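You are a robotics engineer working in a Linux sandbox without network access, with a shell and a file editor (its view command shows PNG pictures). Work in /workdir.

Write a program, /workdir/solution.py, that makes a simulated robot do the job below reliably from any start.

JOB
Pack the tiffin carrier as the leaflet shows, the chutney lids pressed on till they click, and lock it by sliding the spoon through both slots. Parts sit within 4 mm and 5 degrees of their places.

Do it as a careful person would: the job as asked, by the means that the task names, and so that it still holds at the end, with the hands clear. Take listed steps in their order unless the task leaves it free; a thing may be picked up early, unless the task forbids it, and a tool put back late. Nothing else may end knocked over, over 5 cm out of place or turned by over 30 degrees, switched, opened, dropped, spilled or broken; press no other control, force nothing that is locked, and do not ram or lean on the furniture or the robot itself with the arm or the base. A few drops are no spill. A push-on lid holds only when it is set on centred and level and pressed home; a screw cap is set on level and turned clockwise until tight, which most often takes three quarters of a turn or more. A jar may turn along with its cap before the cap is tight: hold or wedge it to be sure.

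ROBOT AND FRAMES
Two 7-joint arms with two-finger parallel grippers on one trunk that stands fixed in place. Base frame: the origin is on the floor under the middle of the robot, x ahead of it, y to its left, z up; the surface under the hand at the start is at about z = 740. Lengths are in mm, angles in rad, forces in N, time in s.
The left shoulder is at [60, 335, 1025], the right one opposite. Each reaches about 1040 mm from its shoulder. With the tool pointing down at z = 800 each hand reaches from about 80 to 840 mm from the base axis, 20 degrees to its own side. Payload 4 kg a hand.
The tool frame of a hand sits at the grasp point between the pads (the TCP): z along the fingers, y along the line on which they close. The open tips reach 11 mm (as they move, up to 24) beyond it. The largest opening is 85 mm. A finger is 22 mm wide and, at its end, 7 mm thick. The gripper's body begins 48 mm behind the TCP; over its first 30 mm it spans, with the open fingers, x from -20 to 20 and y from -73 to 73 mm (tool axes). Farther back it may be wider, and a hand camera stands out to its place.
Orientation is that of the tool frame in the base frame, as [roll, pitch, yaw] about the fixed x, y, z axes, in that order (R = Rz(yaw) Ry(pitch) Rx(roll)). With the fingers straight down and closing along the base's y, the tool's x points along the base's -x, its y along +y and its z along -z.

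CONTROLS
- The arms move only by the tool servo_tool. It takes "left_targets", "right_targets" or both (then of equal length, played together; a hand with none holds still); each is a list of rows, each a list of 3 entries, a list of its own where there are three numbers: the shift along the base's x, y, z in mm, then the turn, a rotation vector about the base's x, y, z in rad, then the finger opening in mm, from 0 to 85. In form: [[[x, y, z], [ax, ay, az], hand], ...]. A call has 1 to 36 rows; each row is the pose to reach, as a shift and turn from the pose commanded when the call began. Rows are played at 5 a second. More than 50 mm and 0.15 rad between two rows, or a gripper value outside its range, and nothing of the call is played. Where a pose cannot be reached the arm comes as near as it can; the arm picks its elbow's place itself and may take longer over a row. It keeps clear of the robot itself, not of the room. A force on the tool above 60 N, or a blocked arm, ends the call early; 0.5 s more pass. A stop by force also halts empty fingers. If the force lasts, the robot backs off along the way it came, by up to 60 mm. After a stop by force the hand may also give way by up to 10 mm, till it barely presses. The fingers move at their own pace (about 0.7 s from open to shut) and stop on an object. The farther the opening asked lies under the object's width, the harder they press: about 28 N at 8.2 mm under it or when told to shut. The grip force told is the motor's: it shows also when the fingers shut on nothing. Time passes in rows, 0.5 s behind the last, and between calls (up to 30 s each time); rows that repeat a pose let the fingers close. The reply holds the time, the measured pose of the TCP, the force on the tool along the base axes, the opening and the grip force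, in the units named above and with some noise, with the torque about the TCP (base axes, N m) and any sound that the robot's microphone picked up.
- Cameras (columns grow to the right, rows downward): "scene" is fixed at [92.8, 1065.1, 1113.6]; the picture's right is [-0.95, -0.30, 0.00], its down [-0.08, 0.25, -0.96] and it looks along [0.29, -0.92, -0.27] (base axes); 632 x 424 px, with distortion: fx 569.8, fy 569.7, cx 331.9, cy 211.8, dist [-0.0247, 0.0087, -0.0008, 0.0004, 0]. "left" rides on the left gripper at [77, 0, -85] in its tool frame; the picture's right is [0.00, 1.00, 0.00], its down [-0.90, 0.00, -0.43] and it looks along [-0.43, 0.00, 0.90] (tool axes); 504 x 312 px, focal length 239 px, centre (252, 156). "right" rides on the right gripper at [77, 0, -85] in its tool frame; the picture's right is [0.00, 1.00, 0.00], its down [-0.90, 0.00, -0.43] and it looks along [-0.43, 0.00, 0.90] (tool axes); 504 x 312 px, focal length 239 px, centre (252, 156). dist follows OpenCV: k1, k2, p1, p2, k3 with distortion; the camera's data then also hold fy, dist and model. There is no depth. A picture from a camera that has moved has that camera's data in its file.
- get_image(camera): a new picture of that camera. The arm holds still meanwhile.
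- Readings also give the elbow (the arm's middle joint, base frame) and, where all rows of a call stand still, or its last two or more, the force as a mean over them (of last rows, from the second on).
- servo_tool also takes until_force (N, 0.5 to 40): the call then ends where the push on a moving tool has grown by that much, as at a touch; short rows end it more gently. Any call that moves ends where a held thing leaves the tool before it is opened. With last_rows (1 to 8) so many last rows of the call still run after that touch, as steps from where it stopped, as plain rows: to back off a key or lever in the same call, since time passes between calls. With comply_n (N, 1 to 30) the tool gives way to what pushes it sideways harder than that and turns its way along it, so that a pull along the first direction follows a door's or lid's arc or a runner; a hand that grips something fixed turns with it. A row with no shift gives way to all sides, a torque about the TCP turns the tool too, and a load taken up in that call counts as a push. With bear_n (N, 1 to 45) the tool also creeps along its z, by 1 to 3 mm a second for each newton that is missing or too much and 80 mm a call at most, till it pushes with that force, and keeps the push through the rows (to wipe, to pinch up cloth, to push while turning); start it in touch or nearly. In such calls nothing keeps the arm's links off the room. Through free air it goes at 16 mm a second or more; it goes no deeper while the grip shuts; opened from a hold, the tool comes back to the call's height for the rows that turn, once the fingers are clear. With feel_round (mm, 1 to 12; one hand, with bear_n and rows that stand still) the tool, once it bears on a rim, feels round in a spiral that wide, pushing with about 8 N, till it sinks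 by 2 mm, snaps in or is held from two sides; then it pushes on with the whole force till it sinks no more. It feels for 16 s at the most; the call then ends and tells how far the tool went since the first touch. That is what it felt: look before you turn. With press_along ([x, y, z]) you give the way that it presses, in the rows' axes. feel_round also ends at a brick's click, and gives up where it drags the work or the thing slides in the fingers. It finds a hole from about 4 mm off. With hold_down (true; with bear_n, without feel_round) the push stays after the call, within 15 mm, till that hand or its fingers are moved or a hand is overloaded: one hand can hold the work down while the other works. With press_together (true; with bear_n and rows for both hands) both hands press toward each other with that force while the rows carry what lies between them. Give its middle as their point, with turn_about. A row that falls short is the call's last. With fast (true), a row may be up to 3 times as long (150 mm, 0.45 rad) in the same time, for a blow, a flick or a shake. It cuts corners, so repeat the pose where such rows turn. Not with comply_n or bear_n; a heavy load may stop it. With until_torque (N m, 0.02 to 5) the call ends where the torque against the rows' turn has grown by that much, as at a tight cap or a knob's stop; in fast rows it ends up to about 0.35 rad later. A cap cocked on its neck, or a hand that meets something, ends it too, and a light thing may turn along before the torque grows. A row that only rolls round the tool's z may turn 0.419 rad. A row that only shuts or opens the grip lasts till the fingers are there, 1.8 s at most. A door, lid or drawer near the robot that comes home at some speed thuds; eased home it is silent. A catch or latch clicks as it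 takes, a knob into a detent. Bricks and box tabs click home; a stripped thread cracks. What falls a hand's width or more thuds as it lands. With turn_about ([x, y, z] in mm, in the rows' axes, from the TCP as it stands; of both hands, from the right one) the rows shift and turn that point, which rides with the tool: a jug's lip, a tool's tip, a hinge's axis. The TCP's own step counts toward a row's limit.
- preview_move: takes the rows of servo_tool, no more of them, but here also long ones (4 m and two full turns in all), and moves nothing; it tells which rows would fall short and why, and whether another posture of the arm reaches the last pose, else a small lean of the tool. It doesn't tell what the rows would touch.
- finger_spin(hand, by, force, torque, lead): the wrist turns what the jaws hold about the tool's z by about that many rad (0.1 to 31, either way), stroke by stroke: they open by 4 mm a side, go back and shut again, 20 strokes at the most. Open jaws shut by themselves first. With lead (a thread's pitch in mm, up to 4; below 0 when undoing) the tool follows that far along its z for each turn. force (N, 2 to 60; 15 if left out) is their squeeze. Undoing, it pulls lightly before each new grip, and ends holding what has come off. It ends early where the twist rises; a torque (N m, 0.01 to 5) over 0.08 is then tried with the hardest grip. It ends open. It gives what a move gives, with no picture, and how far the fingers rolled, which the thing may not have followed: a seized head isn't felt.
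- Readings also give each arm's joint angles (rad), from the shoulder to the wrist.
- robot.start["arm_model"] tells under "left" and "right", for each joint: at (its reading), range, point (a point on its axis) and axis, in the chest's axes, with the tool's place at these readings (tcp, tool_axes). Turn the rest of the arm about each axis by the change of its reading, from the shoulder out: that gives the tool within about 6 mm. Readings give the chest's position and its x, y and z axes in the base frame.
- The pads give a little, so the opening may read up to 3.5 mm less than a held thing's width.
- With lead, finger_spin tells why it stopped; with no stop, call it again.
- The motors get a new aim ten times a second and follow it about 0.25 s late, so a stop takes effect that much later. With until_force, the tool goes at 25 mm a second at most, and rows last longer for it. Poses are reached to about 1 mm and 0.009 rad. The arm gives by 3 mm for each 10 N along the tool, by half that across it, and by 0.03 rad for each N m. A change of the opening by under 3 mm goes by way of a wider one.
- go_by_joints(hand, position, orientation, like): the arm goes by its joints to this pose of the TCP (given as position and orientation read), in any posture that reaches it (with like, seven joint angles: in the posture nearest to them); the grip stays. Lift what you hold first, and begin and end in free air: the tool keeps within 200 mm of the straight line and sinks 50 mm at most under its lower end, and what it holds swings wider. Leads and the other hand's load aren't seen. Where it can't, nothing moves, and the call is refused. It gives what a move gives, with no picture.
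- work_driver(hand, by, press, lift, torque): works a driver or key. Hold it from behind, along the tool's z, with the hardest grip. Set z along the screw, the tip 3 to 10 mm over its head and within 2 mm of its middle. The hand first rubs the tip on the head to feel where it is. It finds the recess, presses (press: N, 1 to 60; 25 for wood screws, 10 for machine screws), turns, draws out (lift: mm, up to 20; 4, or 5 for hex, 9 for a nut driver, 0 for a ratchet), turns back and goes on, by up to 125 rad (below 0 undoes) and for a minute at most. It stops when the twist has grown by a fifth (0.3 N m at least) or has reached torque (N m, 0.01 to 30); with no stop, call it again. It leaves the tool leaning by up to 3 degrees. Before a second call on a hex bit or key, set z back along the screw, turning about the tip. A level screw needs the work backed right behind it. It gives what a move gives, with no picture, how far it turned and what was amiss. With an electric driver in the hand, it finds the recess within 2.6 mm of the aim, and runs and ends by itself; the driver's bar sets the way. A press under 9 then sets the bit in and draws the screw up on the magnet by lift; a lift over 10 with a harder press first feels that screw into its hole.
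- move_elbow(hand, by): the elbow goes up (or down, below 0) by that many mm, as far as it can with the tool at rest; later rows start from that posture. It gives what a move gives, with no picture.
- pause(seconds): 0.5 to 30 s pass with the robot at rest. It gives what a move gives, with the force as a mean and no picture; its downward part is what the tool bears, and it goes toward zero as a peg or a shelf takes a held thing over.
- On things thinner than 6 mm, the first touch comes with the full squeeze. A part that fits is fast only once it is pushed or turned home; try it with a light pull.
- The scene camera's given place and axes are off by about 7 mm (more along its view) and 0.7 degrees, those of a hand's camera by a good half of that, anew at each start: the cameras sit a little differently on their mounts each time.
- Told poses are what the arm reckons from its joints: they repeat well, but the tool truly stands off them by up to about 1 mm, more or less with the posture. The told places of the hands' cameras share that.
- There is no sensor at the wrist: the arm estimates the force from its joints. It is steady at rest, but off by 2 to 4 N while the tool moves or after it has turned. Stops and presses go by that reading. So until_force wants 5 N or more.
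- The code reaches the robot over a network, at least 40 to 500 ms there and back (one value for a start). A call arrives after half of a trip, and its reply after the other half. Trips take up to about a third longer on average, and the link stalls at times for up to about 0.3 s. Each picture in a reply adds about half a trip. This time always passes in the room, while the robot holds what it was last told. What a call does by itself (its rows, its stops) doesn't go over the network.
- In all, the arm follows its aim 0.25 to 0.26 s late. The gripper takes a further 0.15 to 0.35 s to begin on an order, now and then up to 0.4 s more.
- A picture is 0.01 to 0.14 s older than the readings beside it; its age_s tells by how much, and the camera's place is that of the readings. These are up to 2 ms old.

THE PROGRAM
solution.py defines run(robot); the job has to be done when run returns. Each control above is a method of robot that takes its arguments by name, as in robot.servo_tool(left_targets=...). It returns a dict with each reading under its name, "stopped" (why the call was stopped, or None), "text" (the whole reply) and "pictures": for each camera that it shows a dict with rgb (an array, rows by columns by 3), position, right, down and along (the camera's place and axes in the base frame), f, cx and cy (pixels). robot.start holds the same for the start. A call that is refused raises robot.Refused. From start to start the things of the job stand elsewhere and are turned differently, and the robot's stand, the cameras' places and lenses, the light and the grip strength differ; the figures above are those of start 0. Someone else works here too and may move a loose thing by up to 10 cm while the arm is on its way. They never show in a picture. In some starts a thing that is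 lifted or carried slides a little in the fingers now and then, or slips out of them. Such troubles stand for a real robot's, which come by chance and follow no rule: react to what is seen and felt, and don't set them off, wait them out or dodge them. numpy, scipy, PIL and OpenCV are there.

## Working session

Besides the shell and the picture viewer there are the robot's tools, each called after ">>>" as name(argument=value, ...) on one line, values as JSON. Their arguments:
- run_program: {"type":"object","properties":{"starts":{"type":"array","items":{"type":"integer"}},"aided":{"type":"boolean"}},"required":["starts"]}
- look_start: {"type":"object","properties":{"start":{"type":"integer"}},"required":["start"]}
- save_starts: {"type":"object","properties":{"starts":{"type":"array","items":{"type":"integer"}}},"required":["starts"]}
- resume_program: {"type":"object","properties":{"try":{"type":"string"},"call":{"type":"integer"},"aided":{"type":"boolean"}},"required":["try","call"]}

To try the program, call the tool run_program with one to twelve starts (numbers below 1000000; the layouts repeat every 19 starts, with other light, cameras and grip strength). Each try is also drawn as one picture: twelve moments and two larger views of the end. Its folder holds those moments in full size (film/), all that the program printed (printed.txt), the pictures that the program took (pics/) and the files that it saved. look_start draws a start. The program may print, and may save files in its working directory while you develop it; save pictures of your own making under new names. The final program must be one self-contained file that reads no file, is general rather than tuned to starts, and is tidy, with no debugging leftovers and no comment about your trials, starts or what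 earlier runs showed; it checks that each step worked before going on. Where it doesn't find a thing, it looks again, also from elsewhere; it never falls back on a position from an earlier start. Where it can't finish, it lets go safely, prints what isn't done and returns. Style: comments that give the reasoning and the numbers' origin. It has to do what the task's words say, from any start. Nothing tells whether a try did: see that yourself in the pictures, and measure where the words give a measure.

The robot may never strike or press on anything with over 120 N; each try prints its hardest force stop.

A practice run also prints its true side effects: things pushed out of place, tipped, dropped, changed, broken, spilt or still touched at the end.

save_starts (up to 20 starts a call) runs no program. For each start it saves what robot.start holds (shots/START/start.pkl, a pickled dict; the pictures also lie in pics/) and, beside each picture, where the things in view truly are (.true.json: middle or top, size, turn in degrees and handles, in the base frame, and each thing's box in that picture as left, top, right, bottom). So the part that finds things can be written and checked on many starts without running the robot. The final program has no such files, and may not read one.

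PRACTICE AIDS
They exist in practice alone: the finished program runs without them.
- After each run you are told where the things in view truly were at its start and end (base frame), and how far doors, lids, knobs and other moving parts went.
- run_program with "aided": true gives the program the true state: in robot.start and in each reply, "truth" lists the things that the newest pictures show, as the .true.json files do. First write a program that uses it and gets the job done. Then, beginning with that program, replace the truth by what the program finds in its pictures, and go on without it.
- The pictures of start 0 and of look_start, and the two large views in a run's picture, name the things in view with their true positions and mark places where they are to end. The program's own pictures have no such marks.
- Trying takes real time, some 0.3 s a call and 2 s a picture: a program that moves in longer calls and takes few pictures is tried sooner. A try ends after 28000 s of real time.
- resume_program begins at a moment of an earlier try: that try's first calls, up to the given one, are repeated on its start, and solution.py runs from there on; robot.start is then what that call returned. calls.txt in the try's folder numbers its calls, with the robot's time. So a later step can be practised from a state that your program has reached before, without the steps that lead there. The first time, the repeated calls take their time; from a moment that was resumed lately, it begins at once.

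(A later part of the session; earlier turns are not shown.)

```bash
cd /workdir && wc -l src/*.py && cat src/l_job.py
```

```text
   108 src/a_head.py
    55 src/b_shapes.py
   214 src/c_view.py
   241 src/d_arm.py
   104 src/e_calibrate.py
   130 src/f_steel.py
   106 src/g_colour.py
   255 src/h_parts.py
   210 src/i_bench.py
   199 src/j_plan.py
   316 src/k_hands.py
   130 src/k_threader.py
   351 src/l_job.py
  2419 total
# ---------------------------------------------------------------- the job

MOST_OFF, MOST_ASKEW = 4.0, 5 * DEG  # what the job allows


class Berth:
    """A place in a tin (in the tin's axes), the like parts that may go there, and the one that is there now."""

    def __init__(self, parts, place):
        self.parts, self.place = parts, place
        self.part = None
        self.misses = []  # how far off it showed since it was last touched: x, y and yaw
        self.nudges = 0


class Packer:
    def __init__(self, robot):
        self.troubles = (Trouble, robot.Refused)
        self.bench = Bench()
        self.hands = Hands(robot, self.bench)

    def look_at_stack(self):
        view = self.hands.look_down(self.bench.frame.pose @ (UPRIGHT_TOP * Z), 140)
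        self.bench.note_stack(view)
        return view

    def ways_in(self, part, grips, place):
        """For each arm, the ways to put a part at this place on the stack's top."""
        top = self.bench.top
        finger_floor = top.pose.p[2] + top.finger_floor
        return {arm: ways_to_put(arm, part, grips, [top.pose @ place], self.bench.obstacles(part), finger_floor)
                for arm in self.hands.arms}

    def fetch(self, parts, place):
        """Take the handiest of like parts so that it can be put at this place.
        Returns it, and where to let go of it in the axes of the stack's top."""
        hands, bench = self.hands, self.bench
        seen = [part for part in parts if part in bench.loose and part.pose]
        if not seen:
            raise Trouble(f"no {parts[0].name} is to be seen")
        puts = self.ways_in(seen[0], seen[0].grips, place)
        part = min(seen, key=lambda part: best_transfer(part, part.pose, puts, bench.obstacles(part)).cost)
        for tries in range(6):
            hands.inspect(part)
            if is_toppled(part.pose):
                hands.stand_up(part)
                continue
            plan, direct = plan_move(bench, part, puts)
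            hemmed_in = room_to_take(bench, part, plan) < 3 / (1 + tries)
            if hemmed_in and part in (*bench.pakodas, *bench.caps.values()) and hands.drag_clear(part):
                continue
            if plan.cost == np.inf:
                break
            hands.take(part, plan)
            if direct:
                return part, bench.top.pose.inv @ plan.goal
            hands.set_down(plan.goal)
            part.pose = bench.resting(part, part.pose)
        raise Trouble(f"no grip on the {part.name} serves")

    def stack(self, part):
        """Set a tin or the lid into the frame, its lugs astride the uprights."""
        def hand_at(height, aside=0.0):
            return bench.frame.pose @ Pose((0, aside, height)) @ arm.held.inv

        hands, bench = self.hands, self.bench
        if part in bench.packed:
            return
        rise = FRAME_FLOOR if bench.top is bench.frame else STACK_PITCH
        seat = bench.top.pose.p[2] + rise - TABLE
        self.fetch([part], Pose(rise * Z))
        arm = hands.arm
        hands.look_past_load(hand_at(UPRIGHT_TOP + 30))
        # A tin's foot could catch on an upright's top or slot. So it comes down beside them and
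        # goes in sideways, its foot below the slots and its lugs still above the tops.
        aside = 0 if part is bench.cover else min((-40, 40), key=lambda aside: (
            not arm.reaches(hand_at(UPRIGHT_TOP, aside)), -clearance(hand_at(178, aside), 10, bench.fixed, 60)))
        arm.move(hand_at(UPRIGHT_TOP + 30, aside))
        hands.check_load()
        arm.move(hand_at(178 if aside else UPRIGHT_TOP + 6, aside), 60)
        arm.settle()
        if aside:
            hands.check_load()
            if arm.feel_to(hand_at(178)) > 3:
                raise Trouble(f"the {part.name} does not go in between the uprights")
        try:
            hands.lower(lambda: hand_at(seat - 4), 9, [bench.frame.pose.R @ shift for shift in shifts_round(2.0)])
            hands.check_load()
            there = arm.pose @ arm.held
            if abs(there.p[2] - TABLE - seat) > 4.5 or there.tilt > 4 * DEG:
                raise Trouble(f"the {part.name} is not down on its seat")
        except Slipped as trouble:  # the uprights guide it to its seat
            print(trouble)
        arm.load = None
        bench.note_packed(part)
        bench.top, part.pose = part, bench.frame.pose @ Pose(seat * Z)
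        hands.let_go(12)

    def lower_in(self, parts, seat):
        """Bring one of like parts down to this place in the uppermost tin, and return it."""
        def hand_there():
            bounce = pakoda_bounce(arm.held) if part in bench.pakodas else Pose()
            hand = bench.top.pose @ place.at_height(seat.p[2]) @ bounce.inv @ arm.held.inv
            return bench.over_dividers(hand, arm.opening)

        hands, bench = self.hands, self.bench
        part, place = self.fetch(parts, seat)
        arm = hands.arm
        hands.travel(hand_there() + HOVER * Z, descend=False)
        bench.note_stack(hands.check_load())
        arm.move(hand_there().at_height(arm.pose.p[2]))
        arm.move(hand_there() + HOVER * Z, 70)
        bench.note_stack(hands.check_load(), 4)
        arm.move(hand_there() + (HOVER - 5) * Z)
        hands.lower(hand_there, 4, shifts_round(2.5))
        return part

    def take_stock(self, berths, view):
        """See which berths of the uppermost tin are filled, and how."""
        bench = self.bench
        view = view.through(bench.top.pose @ ring(TIN_BORE, TIN_HEIGHT)[:, 0])
        for berth in berths:
            # A part that is missing on the table may have slipped into its berth.
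            part = berth.part or next((part for part in berth.parts if not part.pose), None)
            if not part:
                continue
            place = bench.top.pose @ berth.place
            guess, sweep = (Pose.flat(place.p, part.pose.yaw), 0.0) if berth.part else (place, np.pi)
            pose, score = part.sight([view], guess, 14, sweep)
            if score > 0.25 and part.colouring(view, pose) > 0.15:
                if not berth.part:
                    bench.note_packed(part)
                berth.part, part.pose = part, Pose(pose.p, pose.R if sweep else guess.R)
            elif berth.part:
                bench.note_lost(part)
                berth.part = None
                raise Trouble(f"a {part.name} is not in its place")

    def measure(self, berths):
        """See how the parts sit in a full tin, and return the views. One close look errs by about
        1 mm and 2 degrees, so four are averaged."""
        bench, views = self.bench, []
        for x, y in ((-20, 8), (0, -3), (20, 8), (0, 22)):
            views.append(self.hands.look_into(bench.top, x, y))
            bench.note_stack(views[-1])
            self.take_stock(berths, views[-1])
            for berth in berths:
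                part, place = berth.part, bench.top.pose @ berth.place
                pose, gap = part.sight_shaded(views[-1], part.pose)
                miss = place.inv @ pose
                berth.misses.append([*miss.p[:2], miss.yaw, gap])
                *shift, yaw, _ = np.median(berth.misses, axis=0)
                part.pose = place @ Pose.flat([*shift, 0], yaw)
        return views

    def lift_out(self, berth, views):
        """Try to take a pakoda that seems to have toppled out of its berth. Returns whether it was touched."""
        hands, bench, pakoda = self.hands, self.bench, berth.part
        middle = pakoda.pose @ PAKODA_MIDDLE
        R = toppling(views, middle, 1.2)
        if R is None or R[2, 2] > 0.45:  # one that merely leans on a divider falls back when it is dragged off
            return False
        pose = lying(views[-1], middle, R, bench.top.pose.p[2] + TIN_FLOOR)
        lump, plan = plan_lift_out(bench, hands.arms, pakoda, pose)
        berth.misses, berth.nudges = [], berth.nudges + 1
        if plan.cost > 32:  # there is more room for the fingers nearer to the tin's middle
            inward = bench.top.pose @ (berth.place.p * [0.7, 0.7, 1])
            plan = plan_drag_toward(hands.arms, pakoda, inward, 0.4, bench.obstacles(pakoda))
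            if plan.cost < np.inf:
                hands.nudge(pakoda, plan)
            return True
        hands.take(lump, plan)
        bench.note_lost(pakoda)
        berth.part = None
        hands.set_down(plan.goal)
        pakoda.pose = bench.resting(pakoda, lump.pose)
        return True

    def true_up(self, berth, views):
        """Nudge a part that sits off its place; returns whether it did. The limits leave room for
        the error of seeing, but a pot's ring gives it 2.4 mm of play. Turning a part also shifts
        it, so the last two of eight nudges only shift."""
        hands, bench, part = self.hands, self.bench, berth.part
        *shift, yaw, gap = np.median(berth.misses, axis=0) * [1, 1, part.turns != ROUND, part in bench.pakodas]
        if gap > UPRIGHT_GAP and berth.nudges < 8 and self.lift_out(berth, views):
            return True
        off, askew = np.hypot(*shift), abs(yaw) > MOST_ASKEW - DEG and berth.nudges < 6
        if off < (3.2 if part.turns == ROUND else 2.2) and not askew:
            return False
        if berth.nudges >= 8:
            plan = NO_PLAN
        elif part in bench.pakodas:  # dragged, it follows about half of the fingers' turn
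            twist = np.clip(-1.5 * yaw, -0.4, 0.4) * askew
            plan = plan_drag_toward(hands.arms, part, bench.top.pose @ berth.place.p, twist, bench.obstacles(part))
        else:
            plan = best_transfer(part, part.pose, self.ways_in(part, part.nudges, berth.place), bench.obstacles(part))
        if plan.cost < np.inf:
            berth.misses, berth.nudges = [], berth.nudges + 1
            hands.nudge(part, plan)
        elif off > MOST_OFF or abs(yaw) > MOST_ASKEW:
            print(f"Not done: a {part.name} stays {off:.1f} mm and {abs(yaw) / DEG:.0f} degrees off its place")
        return plan.cost < np.inf

    def fill(self, berths):
        """Fill the uppermost tin, going by what is seen in it, and then set right what is off."""
        self.take_stock(berths, self.look_at_stack())
        while True:
            for berth in berths:
                if not berth.part:
                    berth.part, berth.misses, berth.nudges = self.lower_in(berth.parts, berth.place), [], 0
                    self.bench.note_packed(berth.part)
                    self.hands.let_go(7)
                    self.take_stock(berths, self.look_at_stack())
            views = self.measure(berths)
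            if not [berth for berth in berths if self.true_up(berth, views)]:
                return

    def press_till_click(self):
        """Press, harder step by step, till a snap is heard; then ease off."""
        arm = self.hands.arm
        for force in (10, 18, 26):
            arm.servo([arm.pose] * 10, bear_n=force)
            clicked = "snap" in arm.sounds or "click" in arm.sounds
            if clicked:
                break
        arm.servo([arm.pose] * 10, bear_n=3)
        return clicked

    def close_pot(self, colour):
        """Set a pot's lid on and press it home; if it doesn't click, try it a little to the side."""
        hands, bench = self.hands, self.bench
        cap, pot = bench.caps[colour], bench.pots[colour]
        if cap in bench.packed:
            return
        for arm in hands.arms:
            arm.sounds = ""
        self.lower_in([cap], Pose(bench.top.pose.inv @ pot.pose.p + CAP_SEAT * Z))
        arm = hands.arm
        first, shifts = arm.pose, shifts_round(2.0)
        while not self.press_till_click():
            if not shifts:
                raise Trouble(f"the {cap.name} did not click")
            there = first + shifts.pop()
            arm.follow([arm.pose, arm.pose + 10 * Z, there + 10 * Z], 30)
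            arm.feel_to(there)
        bench.note_packed(cap)
        hands.let_go(7)

    def lock(self):
        """One hand slides the spoon through the slots while the other watches from the side."""
        hands, bench = self.hands, self.bench
        self.look_at_stack()
        if bench.spoon in bench.packed:
            return
        self.fetch([bench.spoon], spoon_at(STATIONS[0]) + (TABLE - bench.top.pose.p[2]) * Z)
        arm = hands.arm
        hands.look_past_load(bench.frame.pose @ spoon_at(-UPRIGHT_OUT) @ arm.held.inv + 70 * Z)
        hands.travel(bench.frame.pose @ spoon_at(STATIONS[0]) @ arm.held.inv + 60 * Z)
        threader = Threader(hands)
        try:
            threader.post_watch()
            threader.thread()
        finally:
            hands.park(threader.watcher)

    def push_home(self):
        """Take the spoon by its bowl and slide it the rest of the way."""
        hands, bench = self.hands, self.bench
        spoon, frame = bench.spoon, bench.frame
        for _ in range(4):
            view = hands.look_down(frame.pose @ (20, 0, UPRIGHT_TOP), 200)
            height = SLOT_Z - SLOT_HALF_HEIGHT + BAR_HALF_HEIGHT + bench.note_stack(view)
            guess = frame.pose @ Pose(frame.pose.inv @ spoon.pose.p * X + height * Z)
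            spoon.pose, score = spoon.sight([view], guess, 20, 0.0)
            if score < spoon.least_score:
                raise Trouble("the spoon is not to be seen in the slots")
            tip = (frame.pose.inv @ spoon.pose @ (SPOON_TIP * X))[0]
            if abs(TIP_HOME - tip) < 1.5:
                return
            choices = [(arm, spoon_at(tip) @ pinch(BOWL_X * X, BOWL_WIDTH, 12, yaw).hand)
                       for arm in hands.arms for yaw in (0, np.pi)]
            arm, hand = min(choices, key=lambda choice: (not choice[0].reaches(frame.pose @ choice[1]),
                                                         choice[0] is not hands.arm))
            hands.use(arm)
            hands.travel(frame.pose @ hand + HOVER * Z)
            arm.set_grip(BOWL_WIDTH + 14)
            arm.feel_to(frame.pose @ hand)
            arm.close_on(BOWL_WIDTH, 14)
            # A tip that is still short of the second slot hangs about 5 mm too low for it.
            for y, z in ((0, 0), (0, 7), (0, 4), (0, 10), (3, 7), (-3, 7)):
                aim = frame.pose @ swing(y, z)
                if z:
                    arm.feel_to(aim @ (hand + (5 - UPRIGHT_IN - tip) * X))
                if arm.feel_to(aim @ (hand + (TIP_HOME - tip) * X)) < 12:
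                    break
            spoon.pose = frame.pose @ spoon_at(TIP_HOME)
            hands.let_go(14)
        raise Trouble("the spoon does not go home")

    def attempt(self, step, *arguments):
        """Do a step. After trouble, look at the whole table anew and go on from what is there;
        give up when it comes six times with no part packed in between."""
        failures = Counter()
        while True:
            try:
                if failures:
                    self.hands.get_clear()
                if failures or not self.bench.frame.pose:
                    self.hands.survey((0, 25, -25)[sum(failures.values()) % 3])
                return step(*arguments)
            except self.troubles as trouble:
                print(trouble)
                failures[len(self.bench.packed)] += 1
                if max(failures.values()) == 6:
                    raise

    def steps(self):
        """The leaflet's steps as (words, method, arguments), with its places in the tins' axes."""
        bench = self.bench
        sectors = [Pose.flat(43 * level(angle) + TIN_FLOOR * Z, angle)
                   for angle in np.array([30, 150, 210, 330, 90, 270]) * DEG]
        nests = [Pose.flat((x, 0, TIN_FLOOR - bench.eggs[0].bottom), np.pi / 2) for x in (-25, 25)]
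        rings = {"green": Pose((-32, 0, TIN_FLOOR)), "red": Pose((32, 0, TIN_FLOOR))}
        return [("red tin in the frame", self.stack, bench.tins["red"]),
                ("pakodas in it", self.fill, [Berth(bench.pakodas, place) for place in sectors]),
                ("yellow tin on it", self.stack, bench.tins["yellow"]),
                ("eggs in it", self.fill, [Berth(bench.eggs, place) for place in nests]),
                ("green tin on it", self.stack, bench.tins["green"]),
                ("chutney pots in it", self.fill, [Berth([bench.pots[colour]], rings[colour]) for colour in rings]),
                ("lid on the green pot", self.close_pot, "green"),
                ("lid on the red pot", self.close_pot, "red"),
                ("tiffin lid on top", self.stack, bench.cover),
                ("spoon through the slots", self.lock),
                ("spoon pushed home", self.push_home)]

    def pack(self):
        steps = self.steps()
        try:
            while steps:
                self.attempt(*steps[0][1:])
                del steps[0]
        except self.troubles:
            print("Not done:", ", ".join(step[0] for step in steps))
        try:
            self.hands.retire()
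        except self.troubles as trouble:
            print("The hands may not be clear:", trouble)


def run(robot):
    Packer(robot).pack()
```

```bash
cd /workdir && cat dev/hooks.py && cat dev/build.sh && cat dev/ed.py && grep -n "lift_out\|make_upturned\|stand_in\|PAKODA_SQUEEZE\|def lying\|lying(\|sight_shaded\|edge_gap\|UPRIGHT_GAP" src/*.py
```

```text
# ---- development hooks (not part of the final program)
import pickle as _pk, sys as _sys, time as _time, traceback as _tb
np.set_printoptions(precision=1, suppress=True, linewidth=200)
_S=dict(n=0,truth=[],t=0,calls=0,t0=_time.time());_logf=open('log.txt','w')
def _log(*a):
    _logf.write(f"{_S['t']:.0f}s c{_S['calls']} "+' '.join(str(x) for x in a)+'\n');_logf.flush()
_print=print
def print(*a): _log('PRINT',*a);_print(*a)
def _who(k=2,n=2): return '_'.join(_sys._getframe(j).f_code.co_name for j in range(k+n-1,k-1,-1)).replace('<','').replace('>','')
class _Robot:
    def __init__(s,r): s.r=r;s.start=r.start;s.Refused=r.Refused
    def __getattr__(s,n):
        def f(**k):
            rep=getattr(s.r,n)(**k);_S['calls']+=1;_S['t']=rep.get('time_s',_S['t']);_S['rep']=rep
            if n=='move_elbow': _log('ELBOW',np.array(rep[k['hand']+'_joint angles']))
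            if n=='get_image': _S['truth']=rep.get('truth') or []
            if rep.get('stopped'): _log('STOP',rep['stopped'][:200])
            for key in rep:
                if 'sound' in key or 'hear' in key or 'micro' in key: _log('SOUND',key,rep[key])
            if 'bear_n' in k or _S['calls']==1: _log('TEXT',list(rep.keys()) if _S['calls']==1 else '',' | '.join(l for l in rep['text'].split('\n') if not any(w in l for w in ('joint ang','elbow','chest','orientation')))[:900])
            return rep
        return f
_look0=Arm.look
def _look(self):
    v=_look0(self);rep=_S['rep']
    name=f"v{_S['n']:03d}_{self.side[0]}_{_who()}";_S['n']+=1
    _pk.dump(dict(rep['pictures'][self.side],w=self.opening,mp=self.mount.p,mR=self.mount.R,side=self.side,truth=rep.get('truth'),q=self.joints,t=_S['t'],state=_state()),open(name+'.pkl','wb'))
    v.name=name;_log('look',name,self.pose.p,_ypr(self.pose),'w',self.opening,'q3',self.joints[2].round(1))
    return v
Arm.look=_look
def _ypr(h): return (Rotation.from_matrix(h.R@FINGERS_DOWN.T).as_euler('ZYX')*[1,-1,1]/DEG).round().astype(int)
_NM={'frame':'frame','red tin':'red-b','yellow tin':'yellow-b','green tin':'green-b','tiffin lid':'tiffin lid','spoon':'spoon','pakoda':'pakoda','egg':'egg','red pot':'tomato','green pot':'mint','green pot lid':'green pot lid','red pot lid':'red pot lid'}
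def _vs_truth(part,pose):
    T=[t for t in _S['truth'] if _NM.get(part.name,'?') in t['name']]
    if not T: return ''
    t=min(T,key=lambda t:apart(pose.p,t['centre']));c=pose@(Z*t['size'][2]/2*(part.name not in('spoon','egg')))
    return f"err {c-t['centre']} yaw {wrap(pose.yaw/DEG-t['yaw'],360/min(part.turns,1000)):.1f} ttilt {t['tilt']} dip {pose.dip/DEG:.1f}"
_sight0=Part.sight
def _sight(self,views,guess,*a,**k):
    pose,score=_sight0(self,views,guess,*a,**k)
    if len(views)<=2 and (_who(2,1) not in('take_stock','sighting') or score<.45):
        d=guess.inv@pose
        _log('  sight',self.name,f'{score:.2f}',pose.p,f'yaw {pose.yaw/DEG:.1f} tilt {pose.tilt/DEG:.1f} moved',pose.p-guess.p,turn_vector(d.R)/DEG,_vs_truth(self,pose))
    return pose,score
Part.sight=_sight
_held0=Part.sight_held
def _held(self,view,guess):
    pose,score=_held0(self,view,guess)
    _log('  held',self.name,f'{score:.2f} moved',pose.p-guess.p,_vs_truth(self,pose))
    return pose,score
Part.sight_held=_held
def _rel(berths,*_):
    B=_S['P'].bench;T=_S['truth'];top=[t for t in T if _NM[B.top.name] in t['name']]
    if not top: return
    F=facing(Pose.flat(top[0]['centre'],top[0]['yaw']*DEG),B.top.pose.yaw);out=[]
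    for b in berths:
        Q=[t for t in T if _NM[b.parts[0].name] in t['name'] and apart((F@b.place).p,t['centre'])<20]
        if Q:
            m,q=min((((F@q).inv@Pose.flat(Q[0]['centre'],Q[0]['yaw']*DEG),q) for q in [b.place]),key=lambda m:abs(m[0].yaw))
            e=(B.top.pose@q).inv@b.part.pose if b.part else Pose()
            out.append(f"({m.p[0]:.1f},{m.p[1]:.1f} {m.yaw/DEG:.0f}d t{Q[0]['tilt']}|{e.p[0]:.1f},{e.p[1]:.1f} {e.yaw/DEG:.0f})")
    _log('REL',B.top.name,top[0]['centre'],top[0]['yaw'],top[0]['tilt'],*out)
def _wrapm(cls,name,after):
    f0=getattr(cls,name)
    def f(self,*a,**k):
        r=f0(self,*a,**k);after(self,r,*a);return r
    setattr(cls,name,f)
_wrapm(Arm,'feel_to',lambda s,r,*a:_log('  feel_to left',round(r,1),s.pose.p-a[0].p,'z',s.pose.p[2].round(1),'F',s.reply[s.side+'_wrist_force']))
_wrapm(Arm,'set_grip',lambda s,r,*a:a[0]<85 and (s.squeeze>1 or _who(3,1)!='close_on') and _log('  grip',round(float(a[0]),1),'->',s.opening,s.reply[s.side+'_gripper_force'],'F',s.reply[s.side+'_wrist_force']))
_wrapm(Bench,'note_stack',lambda s,r,*a:_log('  frame',_vs_truth(s.frame,s.frame.pose)))
_wrapm(Packer,'take_stock',lambda s,r,*a:_who(4,1)!='measure' and _rel(*a))
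_wrapm(Packer,'measure',lambda s,r,bs:(_log('MEASURED',*[np.median(b.misses,0)*[1,1,1/DEG,100] for b in bs]),_rel(bs)))
_wrapm(Part,'colouring',lambda s,r,*a:r<.7 and _log('  colouring',s.name,round(r,2)))
_nudge0=Hands.nudge
Hands.nudge=lambda s,*a:(_log('NUDGED',a[0].name,a[1].goal.p-a[0].pose.p,round(wrap(a[1].goal.yaw-a[0].pose.yaw)/DEG,1),_ypr(a[1].take),round(a[1].cost,1)),_nudge0(s,*a))
_wrapm(Hands,'inspect',lambda s,r,*a:_log('INSPECTED',a[0].name,_vs_truth(a[0],a[0].pose)))
_wrapm(Hands,'stand_up',lambda s,r,*a:_log('STOOD'))
_wrapm(Hands,'drag',lambda s,r,*a:_log('DRAGGED',a[1].p-a[0].p,_ypr(a[0])))
_right0=plan_righting
def plan_righting(*a):
    t=_time.time();l,p=_right0(*a);_log('RIGHT tilt',round(np.arccos(a[2].pose.R[2,2])/DEG),p.arm and p.arm.side,round(p.cost,1),p.take and (_ypr(l.pose@p.take),_ypr(p.goal@p.take),p.goal.p,round(p.goal.dip/DEG)),round(_time.time()-t));return l,p
_lift0=plan_lift_out
def plan_lift_out(*a):
    l,p=_lift0(*a);_log('LIFT tilt',round(np.arccos(a[3].R[2,2])/DEG),'axis',round(l.pose.yaw/DEG),a[0].top.pose.inv@l.pose.p,p.arm and p.arm.side,round(p.cost,1),p.take and _ypr(p.take),_vs_truth(a[2],a[3]));return l,p
def _watched(s,r,*a):
    p=s.arm.pose@s.arm.held;T={t['name']:(t['centre'],t['yaw'],t['tilt']) for t in _S['truth'] if 'spoon' in t['name'] or 'frame' in t['name']}
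    _log('WATCH moved',round(r,1),'aim',s.aim.p,'tip',(s.frame.inv@p)@(SPOON_TIP*X),'dip',round(p.dip/DEG,2),'held',s.arm.held.inv.p,round(s.arm.held.inv.dip/DEG,2),*T.values())
_wrapm(Threader,'watch',_watched)
_plan0=plan_move
def plan_move(*a):
    t=_time.time();p,d=_plan0(*a);_log('PLAN',a[1].name,p.arm and p.arm.side,'direct' if d else 'RELAY',round(p.cost,1),p.take and _ypr(p.take),'goal',p.goal and p.goal.p,p.take and p.take.p,'room',round(room_to_take(a[0],a[1],p),1),f'{_time.time()-t:.1f}s real {_time.time()-_S["t0"]:.0f}');return p,d
def _parts(B): return [B.frame,*B.tins.values(),B.cover,B.spoon,*B.pakodas,*B.eggs,*B.pots.values(),*B.caps.values()]
def _state():
    P=_S['P'];B=P.bench;A=_parts(B);pr=lambda p:(p.p,p.R) if p else None
    return dict(strength=[a.strength for a in P.hands.arms],poses=[pr(p.pose) for p in A],packed=[A.index(p) for p in B.packed],top=A.index(B.top),trays={k:pr(v) for k,v in B.trays.items()},fixed=B.fixed.astype(np.float32),
        arms=[(pr(a.mount),a.bias.copy(),a.grip,A.index(a.load) if a.load else None,pr(a.held)) for a in P.hands.arms],arm=P.hands.arms.index(P.hands.arm),calls=_S['calls'])
def _restore(P,d):
    B=P.bench;A=_parts(B);po=lambda q:Pose(*q) if q else None
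    for p,q in zip(A,d['poses']): p.pose=po(q)
    for a,q in zip(P.hands.arms,d['strength']): a.strength=q
    B.packed=[A[k] for k in d['packed']];B.loose=[p for p in A if p not in B.packed];B.top=A[d['top']];B.trays={k:po(v) for k,v in d['trays'].items()};B.fixed=d['fixed'].astype(float)
    for a,(m,b,g,l,h) in zip(P.hands.arms,d['arms']): a.mount,a.bias,a.grip,a.load,a.held=po(m),b,g,(None if l is None else A[l]),po(h)
    P.hands.arm=P.hands.arms[d['arm']]
_init0=Packer.__init__
def _init(self,robot): _S['P']=self;_init0(self,robot)
Packer.__init__=_init
_run0=run
def run(robot):
    try: _main(_Robot(robot))
    except Exception: _log(_tb.format_exc());_print(_tb.format_exc()[-300:])
    _print('sim',_S['t'],'real',round(_time.time()-_S['t0']),'pics',_S['n'])
_main=_run0
#!/bin/bash
# usage: build.sh [extra dev files]
cd /workdir; cat src/[a-y]_*.py dev/hooks.py "$@" > solution.py; python -m pyflakes solution.py 2>/dev/null; python -c "compile(open('solution.py').read(),'s','exec')"
def sub(f,a,b,n=1):
    f='/workdir/src/'+f+'.py';s=open(f).read();assert a in s,(f,a);open(f,'w').write(s.replace(a,b) if n==0 else s.replace(a,b,n))
def between(f,a,b,new):
    f='/workdir/src/'+f+'.py';s=open(f).read();i=s.index(a);j=s.index(b,i) if b else len(s);open(f,'w').write(s[:i]+new+s[j:])
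src/c_view.py:205:def edge_gap(view, model, pose):
src/g_colour.py:18:UPRIGHT_GAP = 0.56  # pixels between hull and edges in a tin: about 0.4 if it stands, 0.7 if it has toppled
src/g_colour.py:73:def lying(view, middle, R, floor):
src/h_parts.py:5:PAKODA_SQUEEZE = 13.0  # from about 19 N it gets dented
src/h_parts.py:145:    def sight_shaded(self, view, guess):
src/h_parts.py:150:            return pose, edge_gap(view, self.model, pose)
src/h_parts.py:154:        if gap > UPRIGHT_GAP and self.name == "pakoda":
src/h_parts.py:201:    return Part("pakoda", pakoda_surface(2), 1, pakoda_grips(), silhouette(PAKODA_LUMPS), "pakoda", PAKODA_SQUEEZE)
src/h_parts.py:219:    return stand_in(axes, surface, grips)
src/h_parts.py:222:def make_upturned(pakoda, pose, finger_floor):
src/h_parts.py:228:    return stand_in(axes, axes.inv @ pose @ pakoda.surface, grips)
src/h_parts.py:231:def stand_in(axes, surface, grips):
src/h_parts.py:232:    lump = Part("pakoda", surface, 1, grips, tint="pakoda", squeeze=PAKODA_SQUEEZE)
src/j_plan.py:162:def plan_lift_out(bench, arms, pakoda, pose):
src/j_plan.py:164:    lump, obstacles = make_upturned(pakoda, pose, bench.top.pose.p[2] + DIVIDER_TOP), bench.obstacles(pakoda)
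src/k_hands.py:152:        return pose if R is None else lying(above, middle, R, self.bench.floor(middle))
src/l_job.py:149:                pose, gap = part.sight_shaded(views[-1], part.pose)
src/l_job.py:156:    def lift_out(self, berth, views):
src/l_job.py:163:        pose = lying(views[-1], middle, R, bench.top.pose.p[2] + TIN_FLOOR)
src/l_job.py:164:        lump, plan = plan_lift_out(bench, hands.arms, pakoda, pose)
src/l_job.py:185:        if gap > UPRIGHT_GAP and berth.nudges < 8 and self.lift_out(berth, views):
```

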